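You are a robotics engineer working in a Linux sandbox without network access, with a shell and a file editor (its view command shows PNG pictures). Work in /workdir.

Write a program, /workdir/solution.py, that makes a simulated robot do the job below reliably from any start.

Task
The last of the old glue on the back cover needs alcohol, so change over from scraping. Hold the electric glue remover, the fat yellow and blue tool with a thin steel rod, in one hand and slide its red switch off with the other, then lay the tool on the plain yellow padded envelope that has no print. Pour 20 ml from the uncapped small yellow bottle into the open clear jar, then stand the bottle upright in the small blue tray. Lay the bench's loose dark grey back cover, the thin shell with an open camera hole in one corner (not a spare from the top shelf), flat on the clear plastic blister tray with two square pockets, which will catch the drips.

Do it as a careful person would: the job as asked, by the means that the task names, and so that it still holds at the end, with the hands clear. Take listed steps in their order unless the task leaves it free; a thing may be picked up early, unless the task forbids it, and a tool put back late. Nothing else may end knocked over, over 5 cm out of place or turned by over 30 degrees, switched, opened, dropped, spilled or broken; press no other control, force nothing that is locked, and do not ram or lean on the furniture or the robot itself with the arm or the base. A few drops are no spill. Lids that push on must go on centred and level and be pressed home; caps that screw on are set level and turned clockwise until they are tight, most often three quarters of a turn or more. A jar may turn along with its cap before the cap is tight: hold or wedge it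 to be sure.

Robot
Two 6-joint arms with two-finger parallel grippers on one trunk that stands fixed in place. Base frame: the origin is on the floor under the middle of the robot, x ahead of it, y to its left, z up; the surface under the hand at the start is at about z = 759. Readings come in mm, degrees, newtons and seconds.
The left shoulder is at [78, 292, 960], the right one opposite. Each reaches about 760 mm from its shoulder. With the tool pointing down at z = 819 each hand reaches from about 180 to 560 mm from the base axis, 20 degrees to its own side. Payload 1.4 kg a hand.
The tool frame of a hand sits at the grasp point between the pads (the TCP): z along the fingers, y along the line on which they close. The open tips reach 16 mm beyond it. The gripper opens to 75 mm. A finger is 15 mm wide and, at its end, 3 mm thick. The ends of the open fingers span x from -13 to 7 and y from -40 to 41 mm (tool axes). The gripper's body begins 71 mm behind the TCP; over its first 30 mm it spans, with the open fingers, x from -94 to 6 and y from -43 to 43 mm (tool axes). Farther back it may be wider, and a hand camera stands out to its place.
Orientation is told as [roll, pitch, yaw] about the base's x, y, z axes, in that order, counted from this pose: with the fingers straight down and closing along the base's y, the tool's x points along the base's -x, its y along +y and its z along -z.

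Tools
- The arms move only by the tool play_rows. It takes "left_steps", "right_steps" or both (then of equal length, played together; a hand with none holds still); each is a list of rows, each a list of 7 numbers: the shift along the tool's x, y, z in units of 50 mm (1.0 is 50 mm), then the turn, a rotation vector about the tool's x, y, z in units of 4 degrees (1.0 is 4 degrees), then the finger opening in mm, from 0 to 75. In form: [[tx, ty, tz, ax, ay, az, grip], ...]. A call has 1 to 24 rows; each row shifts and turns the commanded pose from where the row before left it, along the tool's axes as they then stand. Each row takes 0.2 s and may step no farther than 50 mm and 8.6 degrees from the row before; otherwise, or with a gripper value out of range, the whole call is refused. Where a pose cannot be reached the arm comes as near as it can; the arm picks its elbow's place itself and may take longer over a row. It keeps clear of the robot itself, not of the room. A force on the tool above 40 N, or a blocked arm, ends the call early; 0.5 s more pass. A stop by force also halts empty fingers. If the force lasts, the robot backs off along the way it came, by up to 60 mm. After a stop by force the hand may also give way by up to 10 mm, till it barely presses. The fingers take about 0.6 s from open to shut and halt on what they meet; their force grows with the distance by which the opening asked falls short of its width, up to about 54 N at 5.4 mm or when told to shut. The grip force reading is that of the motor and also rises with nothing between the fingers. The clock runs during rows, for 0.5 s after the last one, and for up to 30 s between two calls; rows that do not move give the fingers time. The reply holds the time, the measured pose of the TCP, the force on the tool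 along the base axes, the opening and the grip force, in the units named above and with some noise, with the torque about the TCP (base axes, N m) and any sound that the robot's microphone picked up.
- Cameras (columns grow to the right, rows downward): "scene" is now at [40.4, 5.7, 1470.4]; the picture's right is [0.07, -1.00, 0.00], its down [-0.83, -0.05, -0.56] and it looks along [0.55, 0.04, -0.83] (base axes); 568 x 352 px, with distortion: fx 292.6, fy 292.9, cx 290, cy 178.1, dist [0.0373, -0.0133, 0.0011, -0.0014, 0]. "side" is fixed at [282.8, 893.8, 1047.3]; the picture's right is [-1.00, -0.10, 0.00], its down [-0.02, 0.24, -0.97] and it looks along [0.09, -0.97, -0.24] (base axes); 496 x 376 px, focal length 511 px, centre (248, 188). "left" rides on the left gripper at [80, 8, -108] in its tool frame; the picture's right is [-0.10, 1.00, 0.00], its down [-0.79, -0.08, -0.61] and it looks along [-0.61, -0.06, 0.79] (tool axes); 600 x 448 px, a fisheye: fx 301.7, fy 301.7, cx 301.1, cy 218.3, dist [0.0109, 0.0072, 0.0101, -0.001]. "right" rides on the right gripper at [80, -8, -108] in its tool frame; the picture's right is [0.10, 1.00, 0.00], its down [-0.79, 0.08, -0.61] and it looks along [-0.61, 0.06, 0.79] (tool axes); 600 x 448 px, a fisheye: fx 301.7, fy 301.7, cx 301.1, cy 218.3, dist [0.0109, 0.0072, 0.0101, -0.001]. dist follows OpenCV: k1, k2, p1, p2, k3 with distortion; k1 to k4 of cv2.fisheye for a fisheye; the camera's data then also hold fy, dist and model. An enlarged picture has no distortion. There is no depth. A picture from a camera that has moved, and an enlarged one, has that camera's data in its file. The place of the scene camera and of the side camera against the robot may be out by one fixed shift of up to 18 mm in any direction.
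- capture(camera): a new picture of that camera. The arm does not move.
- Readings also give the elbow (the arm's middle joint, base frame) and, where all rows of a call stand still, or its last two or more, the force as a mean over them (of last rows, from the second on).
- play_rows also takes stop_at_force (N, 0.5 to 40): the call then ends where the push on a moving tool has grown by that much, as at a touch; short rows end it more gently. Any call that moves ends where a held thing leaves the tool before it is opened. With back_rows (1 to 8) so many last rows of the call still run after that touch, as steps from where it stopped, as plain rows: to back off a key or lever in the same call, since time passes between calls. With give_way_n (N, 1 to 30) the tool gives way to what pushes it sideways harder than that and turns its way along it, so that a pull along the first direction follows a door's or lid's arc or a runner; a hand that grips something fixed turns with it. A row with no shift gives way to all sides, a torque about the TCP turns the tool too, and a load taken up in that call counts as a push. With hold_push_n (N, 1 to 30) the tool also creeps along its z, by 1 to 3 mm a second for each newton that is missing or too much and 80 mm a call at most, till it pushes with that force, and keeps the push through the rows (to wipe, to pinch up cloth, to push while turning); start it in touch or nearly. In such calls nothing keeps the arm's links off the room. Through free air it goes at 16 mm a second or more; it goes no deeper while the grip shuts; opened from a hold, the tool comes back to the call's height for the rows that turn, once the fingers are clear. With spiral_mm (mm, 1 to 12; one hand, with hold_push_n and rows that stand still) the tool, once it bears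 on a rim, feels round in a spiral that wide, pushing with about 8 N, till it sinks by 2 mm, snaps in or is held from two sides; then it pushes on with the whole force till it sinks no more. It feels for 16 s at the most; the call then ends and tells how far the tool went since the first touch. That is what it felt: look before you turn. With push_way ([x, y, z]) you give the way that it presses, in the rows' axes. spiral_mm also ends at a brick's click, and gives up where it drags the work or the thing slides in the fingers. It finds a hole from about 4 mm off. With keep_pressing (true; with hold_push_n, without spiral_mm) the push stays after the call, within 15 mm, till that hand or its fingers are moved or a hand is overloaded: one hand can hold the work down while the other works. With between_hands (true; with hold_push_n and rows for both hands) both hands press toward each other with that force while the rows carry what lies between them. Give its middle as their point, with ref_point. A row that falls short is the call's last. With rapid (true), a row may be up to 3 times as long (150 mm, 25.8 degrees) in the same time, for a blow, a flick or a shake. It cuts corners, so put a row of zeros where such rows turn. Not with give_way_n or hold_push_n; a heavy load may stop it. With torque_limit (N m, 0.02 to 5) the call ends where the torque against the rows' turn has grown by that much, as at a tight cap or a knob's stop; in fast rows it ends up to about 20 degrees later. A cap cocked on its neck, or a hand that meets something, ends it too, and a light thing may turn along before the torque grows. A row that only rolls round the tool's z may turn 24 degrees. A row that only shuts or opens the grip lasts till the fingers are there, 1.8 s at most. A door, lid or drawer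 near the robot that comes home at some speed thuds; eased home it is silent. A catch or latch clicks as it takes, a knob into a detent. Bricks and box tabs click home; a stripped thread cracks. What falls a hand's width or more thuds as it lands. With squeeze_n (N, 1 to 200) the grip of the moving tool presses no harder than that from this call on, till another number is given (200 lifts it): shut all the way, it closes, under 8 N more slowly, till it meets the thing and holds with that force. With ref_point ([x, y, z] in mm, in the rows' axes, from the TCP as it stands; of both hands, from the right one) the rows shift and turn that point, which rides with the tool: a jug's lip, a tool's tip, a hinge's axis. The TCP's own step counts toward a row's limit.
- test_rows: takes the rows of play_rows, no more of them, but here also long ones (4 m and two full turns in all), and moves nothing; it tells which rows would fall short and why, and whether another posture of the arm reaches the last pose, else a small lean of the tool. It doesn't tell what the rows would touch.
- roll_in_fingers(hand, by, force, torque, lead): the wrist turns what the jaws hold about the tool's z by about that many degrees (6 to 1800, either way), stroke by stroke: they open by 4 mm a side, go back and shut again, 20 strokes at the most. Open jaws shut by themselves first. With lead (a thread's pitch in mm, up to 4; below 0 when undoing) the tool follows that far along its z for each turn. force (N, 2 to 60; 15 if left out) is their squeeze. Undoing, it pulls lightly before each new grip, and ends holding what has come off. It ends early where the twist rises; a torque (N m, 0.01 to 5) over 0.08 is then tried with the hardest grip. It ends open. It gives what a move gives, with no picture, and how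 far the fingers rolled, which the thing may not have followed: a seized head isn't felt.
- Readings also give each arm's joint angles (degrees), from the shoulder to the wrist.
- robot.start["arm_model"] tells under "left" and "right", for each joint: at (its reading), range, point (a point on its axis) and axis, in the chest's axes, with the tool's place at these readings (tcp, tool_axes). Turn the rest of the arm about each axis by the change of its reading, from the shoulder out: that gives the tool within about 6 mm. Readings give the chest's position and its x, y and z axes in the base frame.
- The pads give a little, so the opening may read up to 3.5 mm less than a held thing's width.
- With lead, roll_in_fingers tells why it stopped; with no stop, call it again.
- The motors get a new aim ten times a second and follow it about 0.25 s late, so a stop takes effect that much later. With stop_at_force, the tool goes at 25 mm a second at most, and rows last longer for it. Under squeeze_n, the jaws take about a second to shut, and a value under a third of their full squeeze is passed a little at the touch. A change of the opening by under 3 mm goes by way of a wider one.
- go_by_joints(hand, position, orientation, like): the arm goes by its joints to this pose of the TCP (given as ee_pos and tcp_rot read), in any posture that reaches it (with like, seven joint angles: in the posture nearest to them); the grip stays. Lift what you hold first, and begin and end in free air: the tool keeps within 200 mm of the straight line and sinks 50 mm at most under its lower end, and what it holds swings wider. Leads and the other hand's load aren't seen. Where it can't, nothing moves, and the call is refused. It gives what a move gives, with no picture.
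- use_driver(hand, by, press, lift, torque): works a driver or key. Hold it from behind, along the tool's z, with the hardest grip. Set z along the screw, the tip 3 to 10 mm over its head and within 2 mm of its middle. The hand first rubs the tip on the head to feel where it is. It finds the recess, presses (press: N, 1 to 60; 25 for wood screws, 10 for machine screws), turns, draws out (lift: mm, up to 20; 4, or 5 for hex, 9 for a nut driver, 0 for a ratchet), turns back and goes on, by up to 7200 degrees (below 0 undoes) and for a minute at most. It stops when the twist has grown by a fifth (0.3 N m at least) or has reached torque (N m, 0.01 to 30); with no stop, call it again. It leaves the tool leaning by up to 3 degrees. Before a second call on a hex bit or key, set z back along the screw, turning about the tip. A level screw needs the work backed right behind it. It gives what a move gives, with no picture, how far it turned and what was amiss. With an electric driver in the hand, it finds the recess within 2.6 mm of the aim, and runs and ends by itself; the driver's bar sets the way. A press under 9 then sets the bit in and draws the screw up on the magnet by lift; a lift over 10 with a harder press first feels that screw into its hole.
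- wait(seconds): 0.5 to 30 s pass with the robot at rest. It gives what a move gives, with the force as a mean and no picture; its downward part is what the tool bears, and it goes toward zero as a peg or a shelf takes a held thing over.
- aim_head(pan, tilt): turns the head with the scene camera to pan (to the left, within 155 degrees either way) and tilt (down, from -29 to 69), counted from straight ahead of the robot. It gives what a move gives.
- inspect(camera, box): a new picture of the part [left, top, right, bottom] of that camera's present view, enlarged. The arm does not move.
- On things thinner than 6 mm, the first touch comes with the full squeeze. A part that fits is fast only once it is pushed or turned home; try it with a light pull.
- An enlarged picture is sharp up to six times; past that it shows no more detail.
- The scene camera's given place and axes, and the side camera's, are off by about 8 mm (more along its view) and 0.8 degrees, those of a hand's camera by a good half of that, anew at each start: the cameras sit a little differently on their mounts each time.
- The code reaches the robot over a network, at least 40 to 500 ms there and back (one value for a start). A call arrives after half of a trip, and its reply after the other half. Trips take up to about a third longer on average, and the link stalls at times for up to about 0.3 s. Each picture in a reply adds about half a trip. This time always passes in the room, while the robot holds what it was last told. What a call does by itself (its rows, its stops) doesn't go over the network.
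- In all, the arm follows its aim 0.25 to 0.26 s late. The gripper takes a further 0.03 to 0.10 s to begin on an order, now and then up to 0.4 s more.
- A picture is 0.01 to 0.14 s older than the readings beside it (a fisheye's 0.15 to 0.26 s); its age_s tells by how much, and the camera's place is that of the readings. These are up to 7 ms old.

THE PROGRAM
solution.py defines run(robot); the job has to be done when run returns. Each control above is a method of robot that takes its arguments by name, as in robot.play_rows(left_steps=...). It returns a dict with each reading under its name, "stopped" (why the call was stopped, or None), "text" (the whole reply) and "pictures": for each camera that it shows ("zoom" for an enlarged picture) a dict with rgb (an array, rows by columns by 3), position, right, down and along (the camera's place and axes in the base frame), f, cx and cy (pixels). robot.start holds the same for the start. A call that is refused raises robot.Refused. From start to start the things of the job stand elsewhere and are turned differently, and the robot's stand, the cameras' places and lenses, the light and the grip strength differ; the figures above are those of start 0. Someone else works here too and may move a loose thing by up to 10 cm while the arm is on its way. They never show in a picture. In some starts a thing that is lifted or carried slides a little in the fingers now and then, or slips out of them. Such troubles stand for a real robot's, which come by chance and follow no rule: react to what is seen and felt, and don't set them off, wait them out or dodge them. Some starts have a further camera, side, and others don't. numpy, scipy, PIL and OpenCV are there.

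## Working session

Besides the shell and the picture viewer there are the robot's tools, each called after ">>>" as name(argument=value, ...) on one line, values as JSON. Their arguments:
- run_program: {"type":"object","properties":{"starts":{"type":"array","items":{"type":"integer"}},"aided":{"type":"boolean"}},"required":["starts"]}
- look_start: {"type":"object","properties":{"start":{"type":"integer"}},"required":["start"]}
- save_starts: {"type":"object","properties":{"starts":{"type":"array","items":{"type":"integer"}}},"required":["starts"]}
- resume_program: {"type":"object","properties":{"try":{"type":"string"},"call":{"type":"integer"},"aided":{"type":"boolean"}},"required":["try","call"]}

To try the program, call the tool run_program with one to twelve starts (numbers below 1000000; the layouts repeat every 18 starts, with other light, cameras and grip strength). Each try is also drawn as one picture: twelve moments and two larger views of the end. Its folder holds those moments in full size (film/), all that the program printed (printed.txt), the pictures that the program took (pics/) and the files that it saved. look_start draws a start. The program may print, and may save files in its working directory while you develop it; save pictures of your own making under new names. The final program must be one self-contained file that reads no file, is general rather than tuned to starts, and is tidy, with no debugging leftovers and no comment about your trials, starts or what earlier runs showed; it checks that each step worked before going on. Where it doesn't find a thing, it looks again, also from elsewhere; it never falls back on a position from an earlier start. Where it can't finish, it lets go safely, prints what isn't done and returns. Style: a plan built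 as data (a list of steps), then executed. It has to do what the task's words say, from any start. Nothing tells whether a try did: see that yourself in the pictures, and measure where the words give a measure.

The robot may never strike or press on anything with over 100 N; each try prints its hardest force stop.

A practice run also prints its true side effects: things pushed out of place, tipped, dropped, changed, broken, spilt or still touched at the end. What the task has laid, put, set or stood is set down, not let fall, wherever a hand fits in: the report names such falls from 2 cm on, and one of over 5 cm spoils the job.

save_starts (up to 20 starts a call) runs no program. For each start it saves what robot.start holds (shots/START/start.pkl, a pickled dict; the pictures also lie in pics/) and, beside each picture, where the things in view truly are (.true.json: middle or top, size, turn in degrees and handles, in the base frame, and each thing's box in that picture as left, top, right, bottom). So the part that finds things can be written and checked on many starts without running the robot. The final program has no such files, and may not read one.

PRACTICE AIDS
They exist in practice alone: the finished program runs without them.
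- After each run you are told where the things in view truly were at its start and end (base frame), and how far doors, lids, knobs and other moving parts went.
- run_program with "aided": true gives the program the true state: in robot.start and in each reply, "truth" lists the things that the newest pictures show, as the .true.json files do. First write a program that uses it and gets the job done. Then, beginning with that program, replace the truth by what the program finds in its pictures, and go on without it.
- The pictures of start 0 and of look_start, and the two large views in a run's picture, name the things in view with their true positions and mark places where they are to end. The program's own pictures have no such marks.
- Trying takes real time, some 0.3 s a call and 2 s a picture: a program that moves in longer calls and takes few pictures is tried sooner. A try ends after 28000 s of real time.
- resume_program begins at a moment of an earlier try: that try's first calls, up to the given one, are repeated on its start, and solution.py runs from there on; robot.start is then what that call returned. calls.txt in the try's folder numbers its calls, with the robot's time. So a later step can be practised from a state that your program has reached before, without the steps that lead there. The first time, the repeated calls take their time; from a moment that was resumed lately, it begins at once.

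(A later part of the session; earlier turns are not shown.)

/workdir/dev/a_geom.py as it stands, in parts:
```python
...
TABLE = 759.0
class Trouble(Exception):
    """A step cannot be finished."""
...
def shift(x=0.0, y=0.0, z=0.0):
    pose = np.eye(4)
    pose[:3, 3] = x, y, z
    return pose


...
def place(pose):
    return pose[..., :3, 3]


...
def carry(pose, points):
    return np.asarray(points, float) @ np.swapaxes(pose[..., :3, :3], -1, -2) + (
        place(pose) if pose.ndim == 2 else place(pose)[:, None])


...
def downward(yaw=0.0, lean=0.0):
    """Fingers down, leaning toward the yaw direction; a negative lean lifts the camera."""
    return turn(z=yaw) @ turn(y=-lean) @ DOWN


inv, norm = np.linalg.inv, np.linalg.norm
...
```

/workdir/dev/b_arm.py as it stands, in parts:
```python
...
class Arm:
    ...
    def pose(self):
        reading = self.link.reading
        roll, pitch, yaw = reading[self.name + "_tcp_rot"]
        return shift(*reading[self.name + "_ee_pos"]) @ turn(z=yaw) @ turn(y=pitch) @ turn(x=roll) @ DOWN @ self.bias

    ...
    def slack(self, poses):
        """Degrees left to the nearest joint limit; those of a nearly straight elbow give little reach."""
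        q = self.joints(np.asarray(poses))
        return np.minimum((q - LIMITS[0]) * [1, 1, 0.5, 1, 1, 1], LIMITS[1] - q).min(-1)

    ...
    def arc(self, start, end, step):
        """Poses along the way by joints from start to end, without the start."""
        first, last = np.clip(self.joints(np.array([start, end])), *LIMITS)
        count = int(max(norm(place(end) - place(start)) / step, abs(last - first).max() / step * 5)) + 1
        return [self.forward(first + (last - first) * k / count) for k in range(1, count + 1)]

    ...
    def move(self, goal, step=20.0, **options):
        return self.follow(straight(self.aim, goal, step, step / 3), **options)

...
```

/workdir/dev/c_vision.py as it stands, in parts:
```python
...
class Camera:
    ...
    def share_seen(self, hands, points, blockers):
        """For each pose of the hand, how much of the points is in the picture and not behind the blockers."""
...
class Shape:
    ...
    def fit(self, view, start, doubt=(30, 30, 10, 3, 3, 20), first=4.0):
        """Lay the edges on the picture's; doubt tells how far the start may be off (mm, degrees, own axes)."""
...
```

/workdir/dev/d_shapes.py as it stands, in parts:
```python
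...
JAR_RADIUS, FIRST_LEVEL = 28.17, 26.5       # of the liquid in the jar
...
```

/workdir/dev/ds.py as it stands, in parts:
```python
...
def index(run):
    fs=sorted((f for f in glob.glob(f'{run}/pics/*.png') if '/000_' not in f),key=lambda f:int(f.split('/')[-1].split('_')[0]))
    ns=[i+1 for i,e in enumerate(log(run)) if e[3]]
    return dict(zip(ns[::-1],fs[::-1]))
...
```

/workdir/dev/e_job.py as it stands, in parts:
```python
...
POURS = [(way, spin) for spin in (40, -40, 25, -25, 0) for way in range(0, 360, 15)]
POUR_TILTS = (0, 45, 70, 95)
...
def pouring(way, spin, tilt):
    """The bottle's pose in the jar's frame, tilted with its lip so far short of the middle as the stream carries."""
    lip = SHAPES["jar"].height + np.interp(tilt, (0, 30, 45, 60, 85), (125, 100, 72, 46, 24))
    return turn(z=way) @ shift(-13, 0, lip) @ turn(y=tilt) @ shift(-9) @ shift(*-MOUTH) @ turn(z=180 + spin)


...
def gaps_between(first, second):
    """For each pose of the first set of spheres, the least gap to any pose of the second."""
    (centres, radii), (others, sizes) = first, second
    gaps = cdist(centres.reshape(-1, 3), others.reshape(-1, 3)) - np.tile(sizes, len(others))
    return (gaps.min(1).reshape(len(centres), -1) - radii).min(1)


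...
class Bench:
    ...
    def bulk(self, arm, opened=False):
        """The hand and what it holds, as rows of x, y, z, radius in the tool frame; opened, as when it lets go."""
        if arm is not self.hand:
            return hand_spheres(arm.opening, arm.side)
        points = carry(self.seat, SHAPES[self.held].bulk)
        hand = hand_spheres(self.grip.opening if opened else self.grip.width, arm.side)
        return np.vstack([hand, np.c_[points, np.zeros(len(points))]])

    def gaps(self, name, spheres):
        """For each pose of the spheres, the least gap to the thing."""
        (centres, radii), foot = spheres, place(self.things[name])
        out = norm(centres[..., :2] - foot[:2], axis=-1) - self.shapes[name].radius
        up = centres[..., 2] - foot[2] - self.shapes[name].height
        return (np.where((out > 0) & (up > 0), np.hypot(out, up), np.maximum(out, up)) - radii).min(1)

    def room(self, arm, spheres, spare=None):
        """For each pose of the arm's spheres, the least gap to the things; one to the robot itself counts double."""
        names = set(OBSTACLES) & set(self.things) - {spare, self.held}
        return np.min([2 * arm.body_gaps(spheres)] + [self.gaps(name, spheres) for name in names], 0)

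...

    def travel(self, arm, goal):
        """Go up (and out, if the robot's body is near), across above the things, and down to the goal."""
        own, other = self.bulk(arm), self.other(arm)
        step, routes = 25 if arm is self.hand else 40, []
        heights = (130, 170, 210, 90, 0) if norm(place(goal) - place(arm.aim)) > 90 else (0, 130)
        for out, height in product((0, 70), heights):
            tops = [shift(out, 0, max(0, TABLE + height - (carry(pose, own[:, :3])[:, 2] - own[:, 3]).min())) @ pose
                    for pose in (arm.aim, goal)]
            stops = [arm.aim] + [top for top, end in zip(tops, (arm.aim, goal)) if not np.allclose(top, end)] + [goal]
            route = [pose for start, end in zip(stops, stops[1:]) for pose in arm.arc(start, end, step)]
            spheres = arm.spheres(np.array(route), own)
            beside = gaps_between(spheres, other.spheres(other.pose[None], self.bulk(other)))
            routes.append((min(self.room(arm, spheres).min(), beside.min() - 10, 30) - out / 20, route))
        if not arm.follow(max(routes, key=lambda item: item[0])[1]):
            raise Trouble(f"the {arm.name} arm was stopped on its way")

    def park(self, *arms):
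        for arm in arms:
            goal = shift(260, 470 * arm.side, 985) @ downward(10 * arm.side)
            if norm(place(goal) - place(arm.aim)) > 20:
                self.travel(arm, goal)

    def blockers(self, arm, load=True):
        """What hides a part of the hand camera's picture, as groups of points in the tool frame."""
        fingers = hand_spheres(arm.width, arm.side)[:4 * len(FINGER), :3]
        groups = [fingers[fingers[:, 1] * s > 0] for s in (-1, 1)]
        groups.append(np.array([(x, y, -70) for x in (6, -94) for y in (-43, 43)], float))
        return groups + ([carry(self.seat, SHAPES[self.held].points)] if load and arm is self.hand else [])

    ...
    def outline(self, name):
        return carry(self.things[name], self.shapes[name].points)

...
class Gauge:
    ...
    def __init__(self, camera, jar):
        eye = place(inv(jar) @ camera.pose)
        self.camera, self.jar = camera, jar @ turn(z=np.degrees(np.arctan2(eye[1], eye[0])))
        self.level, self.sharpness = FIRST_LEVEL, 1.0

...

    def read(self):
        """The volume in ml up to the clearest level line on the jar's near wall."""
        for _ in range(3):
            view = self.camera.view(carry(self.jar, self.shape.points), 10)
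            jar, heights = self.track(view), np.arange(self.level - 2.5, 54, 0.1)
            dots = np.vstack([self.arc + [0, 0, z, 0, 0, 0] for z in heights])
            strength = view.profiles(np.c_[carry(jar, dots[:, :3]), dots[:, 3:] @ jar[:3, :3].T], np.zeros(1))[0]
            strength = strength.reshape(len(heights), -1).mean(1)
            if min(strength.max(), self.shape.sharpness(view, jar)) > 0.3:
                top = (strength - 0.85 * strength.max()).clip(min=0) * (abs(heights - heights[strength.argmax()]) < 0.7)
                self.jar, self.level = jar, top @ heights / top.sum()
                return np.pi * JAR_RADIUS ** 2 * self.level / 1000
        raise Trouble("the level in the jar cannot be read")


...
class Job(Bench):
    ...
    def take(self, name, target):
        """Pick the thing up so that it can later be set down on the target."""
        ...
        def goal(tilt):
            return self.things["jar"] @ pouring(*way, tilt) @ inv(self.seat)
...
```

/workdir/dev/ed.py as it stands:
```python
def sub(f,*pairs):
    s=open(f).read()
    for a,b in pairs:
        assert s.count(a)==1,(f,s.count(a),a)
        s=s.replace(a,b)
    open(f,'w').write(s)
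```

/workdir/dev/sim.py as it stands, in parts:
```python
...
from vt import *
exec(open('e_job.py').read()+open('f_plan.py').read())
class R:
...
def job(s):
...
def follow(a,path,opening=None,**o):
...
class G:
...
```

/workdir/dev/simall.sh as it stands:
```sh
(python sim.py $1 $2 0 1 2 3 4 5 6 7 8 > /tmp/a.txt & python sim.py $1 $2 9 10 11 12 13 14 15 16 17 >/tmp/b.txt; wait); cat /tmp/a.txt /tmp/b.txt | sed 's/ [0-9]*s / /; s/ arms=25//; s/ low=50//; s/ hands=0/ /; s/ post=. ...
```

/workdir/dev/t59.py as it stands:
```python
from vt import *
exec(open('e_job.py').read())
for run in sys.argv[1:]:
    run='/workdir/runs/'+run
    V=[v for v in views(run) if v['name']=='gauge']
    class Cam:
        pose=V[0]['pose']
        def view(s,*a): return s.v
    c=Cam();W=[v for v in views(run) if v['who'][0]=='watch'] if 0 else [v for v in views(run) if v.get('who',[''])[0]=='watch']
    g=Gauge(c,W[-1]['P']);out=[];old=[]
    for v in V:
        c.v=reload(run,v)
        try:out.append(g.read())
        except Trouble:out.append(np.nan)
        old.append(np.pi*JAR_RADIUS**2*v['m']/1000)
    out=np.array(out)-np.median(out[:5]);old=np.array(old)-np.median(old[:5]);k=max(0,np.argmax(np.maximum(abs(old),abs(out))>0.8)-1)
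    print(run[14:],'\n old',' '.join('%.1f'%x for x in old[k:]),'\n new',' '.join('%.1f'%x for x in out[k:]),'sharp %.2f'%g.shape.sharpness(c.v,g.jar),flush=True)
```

```bash
cd /workdir/dev; python3 - <<'E'
from ed import sub
s=open('e_job.py').read()
a=s.index('    def travel(self, arm, goal):');b=s.index('    def park(self, *arms):')
s=s[:a]+'''    def clearance(self, arm, poses):
        """For each pose of the hand, the room that it has from the things, the robot's body and the other arm."""
        other, spheres = self.other(arm), arm.spheres(np.array(poses), self.bulk(arm))
        beside = gaps_between(spheres, other.spheres(other.pose[None], self.bulk(other)))
        return np.minimum(self.room(arm, spheres), 1.5 * (beside - 18))

    def route(self, arm, goal):
        """Up (and out or aside, if the robot's body or the other arm is near), across, and down to the goal."""
        own, step, routes = self.bulk(arm), 25 if arm is self.hand else 40, []
        heights = (130, 170, 210, 90, 0) if norm(place(goal) - place(arm.aim)) > 90 else (0, 130)
        for (out, aside), height in product(((0, 0), (70, 0), (0, 70), (40, 130)), heights):
            rises = [TABLE + height - (carry(pose, own[:, :3])[:, 2] - own[:, 3]).min() for pose in (arm.aim, goal)]
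            tops = [shift(out, aside * arm.side, max(rise, 0)) @ pose for rise, pose in zip(rises, (arm.aim, goal))]
            stops = [arm.aim] + [top for top, end in zip(tops, (arm.aim, goal)) if not np.allclose(top, end)] + [goal]
            route = [pose for start, end in zip(stops, stops[1:]) for pose in arm.arc(start, end, step)]
            routes.append((min(self.clearance(arm, route).min(), 30) - (out + aside) / 20, route))
            if routes[-1][0] >= 30:
                break
        return max(routes, key=lambda item: item[0])[1]

    def travel(self, arm, goal):
        """Go to the goal; where the arm is stopped, back off to where there is more room and try once more."""
        for _ in range(2):
            if arm.follow(self.route(arm, goal)):
                return
            retreats = [shift(*way) @ arm.aim for way in product((0, -40, 40), (0, -40, 40), (10, 40))]
            arm.move(retreats[np.minimum(self.clearance(arm, retreats), 6 * arm.slack(retreats)).argmax()])
        raise Trouble(f"the {arm.name} arm was stopped on its way")

'''+s[b:]
open('e_job.py','w').write(s)
E
cat > t61.py <<'E'
from sim import *
import sim
for s in map(int,sys.argv[1:]):
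    J=sim.J=job(s);sim.W={};sim.CUR=[None];J.park(*J.arms)
    J.things['tool']=J.things['envelope'];J.take('bottle','tray');arm=J.hand;watcher=J.other(arm);self=J
    jar, eye = self.things["jar"], self.cameras[watcher].seat
    ways = np.array([[jar @ pouring(*pour, tilt) @ inv(self.seat) for tilt in POUR_TILTS] for pour in POURS])
    clear = self.gaps("jar", arm.spheres(ways.reshape(-1, 4, 4), self.bulk(arm))).reshape(len(ways), -1).min(1)
    merits = np.minimum(self.ease(arm, ways, "jar"), clear / 14) + 0.6 * self.cameras[arm].share_seen(ways[:, 2], self.outline("jar"), self.blockers(arm))
    O=[]
    for far in (330, 400, 470):
        posts = np.array([jar @ shift(z=30) @ downward(yaw, lean) @ shift(*-place(eye @ shift(z=far))) for lean in (24, 16) for yaw in range(0, 360, 15)])
        posts = posts[np.argsort(-watcher.slack(posts))[:16]]
        sight = np.array([(*place(eye @ shift(z=depth)), 8) for depth in np.arange(150, far - 45, 20)])
        c,r = watcher.spheres(posts, np.vstack([self.bulk(watcher), sight]));c0,r0=watcher.spheres(posts,self.bulk(watcher))
        ease = np.minimum(watcher.slack(posts) / 8, self.room(watcher, (c,r), "jar") / 20).clip(max=1)
        for i in np.argsort(-merits)[:24]:
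            H=arm.spheres(ways[i], self.bulk(arm));ap=gaps_between((c,r),H);hands=gaps_between((c0,r0),H)
            si=gaps_between((carry(posts,sight[:,:3]),sight[:,3]),arm.spheres(ways[i][2:], self.bulk(arm)))
            sc=merits[i]+np.minimum(ease,ap/50)-far/2000-0.1*(posts[:,2,2]<-.94)
            O+=[(sc[k],merits[i],ease[k],hands[k],si[k],far,*POURS[i]) for k in range(len(posts))]
    O=np.array(O);b=O[O[:,0].argmax()];G=O[(O[:,4]>42)];g=G[G[:,0].argmax()]
    print(s,arm.name[0],b.round(2).tolist(),'' if (b==g).all() else g.round(2).tolist(),flush=True)
E
(python3 t61.py 0 1 2 3 4 5 6 7 8 > /tmp/a.txt & python3 t61.py 9 10 11 12 13 14 15 16 17 > /tmp/b.txt; wait); cat /tmp/a.txt /tmp/b.txt
```

```text
0 l [2.08, 1.51, 1.0, 55.18, 36.85, 330.0, 330.0, 40.0] [1.32, 0.48, 1.0, 65.63, 49.98, 330.0, 315.0, 40.0]
1 l [2.35, 1.51, 1.0, 65.14, 50.11, 330.0, 90.0, 40.0] 
2 l [2.33, 1.5, 1.0, 65.61, 50.02, 330.0, 330.0, 40.0] 
3 r [2.08, 1.24, 1.0, 66.15, 49.96, 330.0, 75.0, -40.0] 
4 l [2.07, 1.5, 1.0, 55.57, 36.9, 330.0, 30.0, 40.0] [0.59, -0.25, 1.0, 65.87, 50.02, 330.0, 15.0, 40.0]
5 r [2.34, 1.5, 1.0, 66.02, 49.97, 330.0, 150.0, -40.0] 
6 l [2.31, 1.47, 1.0, 65.26, 50.0, 330.0, 30.0, 40.0] 
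7 l [1.83, 1.5, 1.0, 28.5, 31.45, 470.0, 150.0, -25.0] [0.58, 1.51, -0.76, 65.13, 50.0, 330.0, 300.0, 40.0]
8 l [2.29, 1.45, 1.0, 68.19, 52.19, 330.0, 45.0, 25.0] 
9 l [2.34, 1.5, 1.0, 65.65, 50.05, 330.0, 210.0, 40.0] 
10 l [2.07, 1.5, 1.0, 55.74, 36.8, 330.0, 105.0, 40.0] [0.58, -0.26, 1.0, 66.1, 49.93, 330.0, 90.0, 40.0]
11 r [2.25, 1.41, 1.0, 68.31, 52.05, 330.0, 90.0, -25.0] 
12 l [2.34, 1.51, 1.0, 65.72, 50.09, 330.0, 90.0, 40.0] 
13 l [2.09, 1.51, 1.0, 55.09, 36.96, 330.0, 90.0, 40.0] [1.77, 0.93, 1.0, 65.37, 50.09, 330.0, 75.0, 40.0]
14 l [1.8, 1.57, 1.0, 42.44, 23.37, 470.0, 45.0, -40.0] [0.57, 1.5, -0.76, 65.9, 50.03, 330.0, 180.0, 40.0]
15 r [2.34, 1.51, 1.0, 66.56, 50.03, 330.0, 180.0, -40.0] 
16 l [2.33, 1.5, 1.0, 66.11, 49.99, 330.0, 30.0, 40.0] 
17 l [2.33, 1.5, 1.0, 65.8, 49.87, 330.0, 225.0, 40.0] 
```

```bash
cd /workdir/dev; python3 - <<'E'
s=open('e_job.py').read()
a=s.index('        self.level, self.sharpness = FIRST_LEVEL, 1.0');b=s.index('    def read(self):')
s=s[:a]+'''        self.level = FIRST_LEVEL
        self.jar, self.sharpness = self.search(self.view())

    def view(self):
        return self.camera.view(carry(self.jar, self.shape.points), 10)

    def search(self, view):
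        """The jar's best pose and its sharpness; the double wall allows near misses, so there are many starts."""
        ray = place(self.jar) - place(view.pose)
        fits = [self.shape.fit(view, shift(*ray * depth) @ self.jar @ shift(0, y, z), (30, 30, 20, 3, 3, 0.1), 1.5)
                for depth in (-0.04, 0, 0.04) for y in (-1, 1) for z in (-2, 0, 2)]
        return max(((pose, self.shape.sharpness(view, pose)) for pose in fits), key=lambda item: item[1])

    def track(self, view):
        """Follow the jar as the hand creeps. The pouring hand may hide its rim, so only a far better fit ousts it."""
        jar = self.shape.fit(view, self.jar, (1, 1, 1, 0.2, 0.2, 0.1), 1.0)
        sharpness = self.shape.sharpness(view, jar)
        if sharpness < max(0.85 * self.sharpness, 0.34):
            fresh, self.sharpness = self.search(view)
            if self.sharpness > 1.2 * sharpness:
                return fresh
        return jar

'''+s[b:]
open('e_job.py','w').write(s)
from ed import sub
sub('e_job.py',('''            view = self.camera.view(carry(self.jar, self.shape.points), 10)
            jar, heights''','''            view = self.view()
            jar, heights'''),('if min(strength.max(), self.shape.sharpness(view, jar)) > 0.3:','if strength.max() > 0.3 and self.shape.sharpness(view, jar) > 0.25:'))
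E
sed -i 's/    g=Gauge(c,W\[-1\]/    c.v=reload(run,V[0]);g=Gauge(c,W[-1]/' t59.py
(for r in 022_start22 017_start61 016_start43 016_start47; do python3 t59.py $r; done >/tmp/a.txt & for r in 016_start50 016_start45 022_start57 016_start42 016_start51; do python3 t59.py $r; done > /tmp/b.txt; wait); cat /tmp/a.txt /tmp/b.txt; sh simall.sh 0 0
```

```text
022_start22 
 old 0.1 1.1 3.0 6.4 10.0 11.6 12.6 11.7 8.1 13.4 16.3 15.0 14.5 14.8 18.7 22.8 
 new 0.0 1.1 3.2 6.6 10.2 11.8 12.7 13.4 13.2 16.1 19.5 18.5 18.5 19.4 21.3 22.3 sharp 0.31
017_start61 
 old -0.1 -4.2 0.4 4.6 6.5 7.3 8.2 10.9 12.8 14.8 19.3 16.5 16.4 16.5 16.5 16.7 16.8 16.7 16.7 18.0 18.9 19.2 18.3 18.3 18.3 18.3 18.3 18.2 19.2 18.9 18.8 20.2 20.2 
 new 0.1 -3.5 3.9 7.7 9.9 10.9 11.4 13.7 16.4 17.5 17.7 16.7 16.7 16.7 16.8 16.8 16.8 16.8 16.9 18.2 19.2 19.3 18.4 18.4 18.5 18.4 18.4 18.4 19.0 19.0 19.0 20.3 20.3 sharp 0.44
016_start43 
 old 0.0 -1.2 4.3 7.1 8.7 9.6 9.2 11.3 13.6 15.6 16.5 17.1 17.8 17.8 17.2 17.0 17.2 19.0 18.4 18.4 18.5 18.5 18.7 18.8 19.1 19.3 19.4 19.9 20.1 21.6 21.0 
 new 0.0 -1.2 4.5 7.2 8.8 9.7 9.4 11.3 13.7 15.8 16.6 17.1 17.9 17.9 17.3 17.1 17.4 19.0 18.6 18.6 18.6 18.7 18.9 18.9 19.3 19.5 19.5 20.0 20.3 21.8 21.2 sharp 0.40
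016_start47 
 old 0.0 0.9 1.0 6.5 9.0 10.2 10.9 11.7 14.8 15.9 15.7 15.3 15.9 18.1 18.7 18.0 18.2 19.4 19.9 19.2 19.0 19.5 21.9 21.7 
 new 0.1 0.8 1.3 6.8 9.2 10.2 11.2 12.0 15.1 16.1 15.9 15.6 16.0 18.3 19.0 18.3 18.3 19.7 20.2 19.4 19.2 19.7 22.2 22.0 sharp 0.61
016_start50 
 old -0.0 -1.9 0.0 0.1 0.2 0.2 0.1 0.3 0.2 0.1 0.1 0.1 0.0 0.2 0.5 0.7 2.3 4.0 8.2 10.5 12.4 13.1 13.6 15.2 16.5 16.7 15.9 17.7 18.6 18.0 17.7 19.9 19.6 
 new -0.3 0.0 0.1 -0.0 0.3 0.2 -0.2 0.1 0.1 0.1 -0.0 -0.1 0.2 0.0 0.2 0.1 2.3 4.2 8.3 10.6 12.5 13.3 13.7 15.4 16.7 17.0 16.1 17.9 18.8 18.3 17.7 20.1 19.8 sharp 0.51
016_start45 
 old 0.1 -3.0 3.6 3.9 4.1 7.8 10.5 11.4 12.2 15.3 17.9 19.1 19.8 20.4 20.2 
 new -0.1 -3.3 4.2 4.2 4.1 8.0 10.7 11.6 12.3 15.4 18.0 19.2 19.9 20.3 20.3 sharp 0.65
022_start57 
 old 0.5 4.1 5.2 6.3 9.6 11.9 13.0 13.7 14.3 15.2 14.9 15.6 16.3 15.8 15.8 16.3 16.6 18.9 18.0 17.9 17.9 17.9 18.2 18.2 19.4 19.9 19.0 
 new 0.3 4.1 5.3 6.3 9.6 11.7 12.9 13.6 14.2 15.1 15.0 15.7 16.3 15.9 15.9 16.4 16.7 18.9 18.1 18.0 18.0 18.0 18.3 18.3 19.3 19.9 19.1 sharp 0.59
016_start42 
 old -0.1 3.6 7.0 9.6 10.5 11.0 13.6 16.3 16.9 17.0 17.9 18.3 17.6 17.9 19.3 19.2 19.2 19.2 21.7 22.1 
 new 0.0 3.3 6.7 9.3 10.2 10.7 13.2 15.9 16.5 16.7 17.6 18.0 17.5 17.9 19.2 19.2 19.2 19.2 21.7 22.1 sharp 0.57
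016_start51 
 old 0.5 2.8 5.6 8.5 9.9 10.3 12.8 15.7 16.8 16.0 15.8 18.1 19.2 18.6 19.3 20.0 19.3 19.2 19.8 19.8 19.8 22.0 22.2 
 new 0.1 2.5 5.4 8.3 9.7 10.0 12.6 15.6 16.6 16.1 15.8 17.9 19.0 18.6 19.1 19.8 19.3 19.1 19.8 19.8 19.8 21.7 22.2 sharp 0.57
Done: 20.0 of 20 ml poured
0 slack=9 room=17 body=30 seen=78 (llr) bl=0(100 72 30 36 )
Done: 20.0 of 20 ml poured
1 slack=13 room=17 body=22 seen=19(look:jar) (llr) bl=0(90 47 17 37 )
Done: 20.0 of 20 ml poured
2 slack=8 room=17 body=19 seen=69 (llr) bl=0(93 47 19 41 )
Done: 20.0 of 20 ml poured
3 slack=7 room=17 body=17 seen=67 (lrr) bl=0(100 47 24 30 )
Done: 20.0 of 20 ml poured
4 slack=8 room=17 body=36 seen=69 (llr) bl=0(93 49 19 40 )
Done: 20.0 of 20 ml poured
5 slack=8 room=17 body=5(take:None:lower) seen=66 (llr) bl=0(100 65 23 30 )
Done: 20.0 of 20 ml poured
6 slack=9 room=17 body=9 seen=69 (llr) bl=0(100 43 19 41 )
Done: 20.0 of 20 ml poured
7 slack=9 room=10(take:None:settle>jar) body=16 seen=69 (llr) bl=0(93 49 19 41 )
Done: 20.0 of 20 ml poured
8 slack=8 room=18 body=25 seen=0(look:jar) (llr) bl=0(100 72 27 36 )
Done: 20.0 of 20 ml poured
9 slack=8 room=17 body=23 seen=69 (llr) bl=0(96 60 13 41 )
Done: 20.0 of 20 ml poured
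10 slack=9 room=17 body=21 seen=69 (llr) bl=0(92 47 19 41 )
Done: 20.0 of 20 ml poured
11 slack=11 room=18 body=9 seen=59 (lrr) bl=0(93 54 11 29 )
Done: 20.0 of 20 ml poured
12 slack=6 room=17 body=33 seen=69 (llr) bl=0(93 47 19 41 )
Done: 20.0 of 20 ml poured
13 slack=9 room=17 body=34 seen=38(look:jar) (llr) bl=0(99 60 10 29 )
Done: 20.0 of 20 ml poured
14 slack=9 room=6(take:None:settle>jar) body=51 seen=0(look:jar) (llr) bl=0(100 46 12 40 )
Done: 20.0 of 20 ml poured
15 slack=10 room=15(take:bottle:grip>tray) body=19 seen=69 (lrr) bl=0(92 47 19 41 )
Done: 20.0 of 20 ml poured
16 slack=9 room=17 body=19 seen=6(look:jar) (llr) bl=0(100 47 11 41 )
Done: 20.0 of 20 ml poured
17 slack=6 room=17 body=19 seen=0(look:jar) (llr) bl=0(100 71 27 35 )
```

```bash
cd /workdir/dev; awk 'length>120{print FILENAME": "FNR}' a_geom.py b_arm.py c_vision.py d_shapes.py e_job.py f_plan.py; cat mk.sh; sh mk.sh f_plan.py dbg.py; python3 -c "import ast;ast.parse(open('../solution.py').read())"
```

```text
cd /workdir/dev; cat a_geom.py b_arm.py c_vision.py d_shapes.py e_job.py ${1:-f_plan.py} ${2-dbg.py} > ../solution.py; python -m pyflakes ../solution.py 2>/dev/null | grep -v redefinition; python -c "import ast;ast.parse(open('../solution.py').read())"
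```

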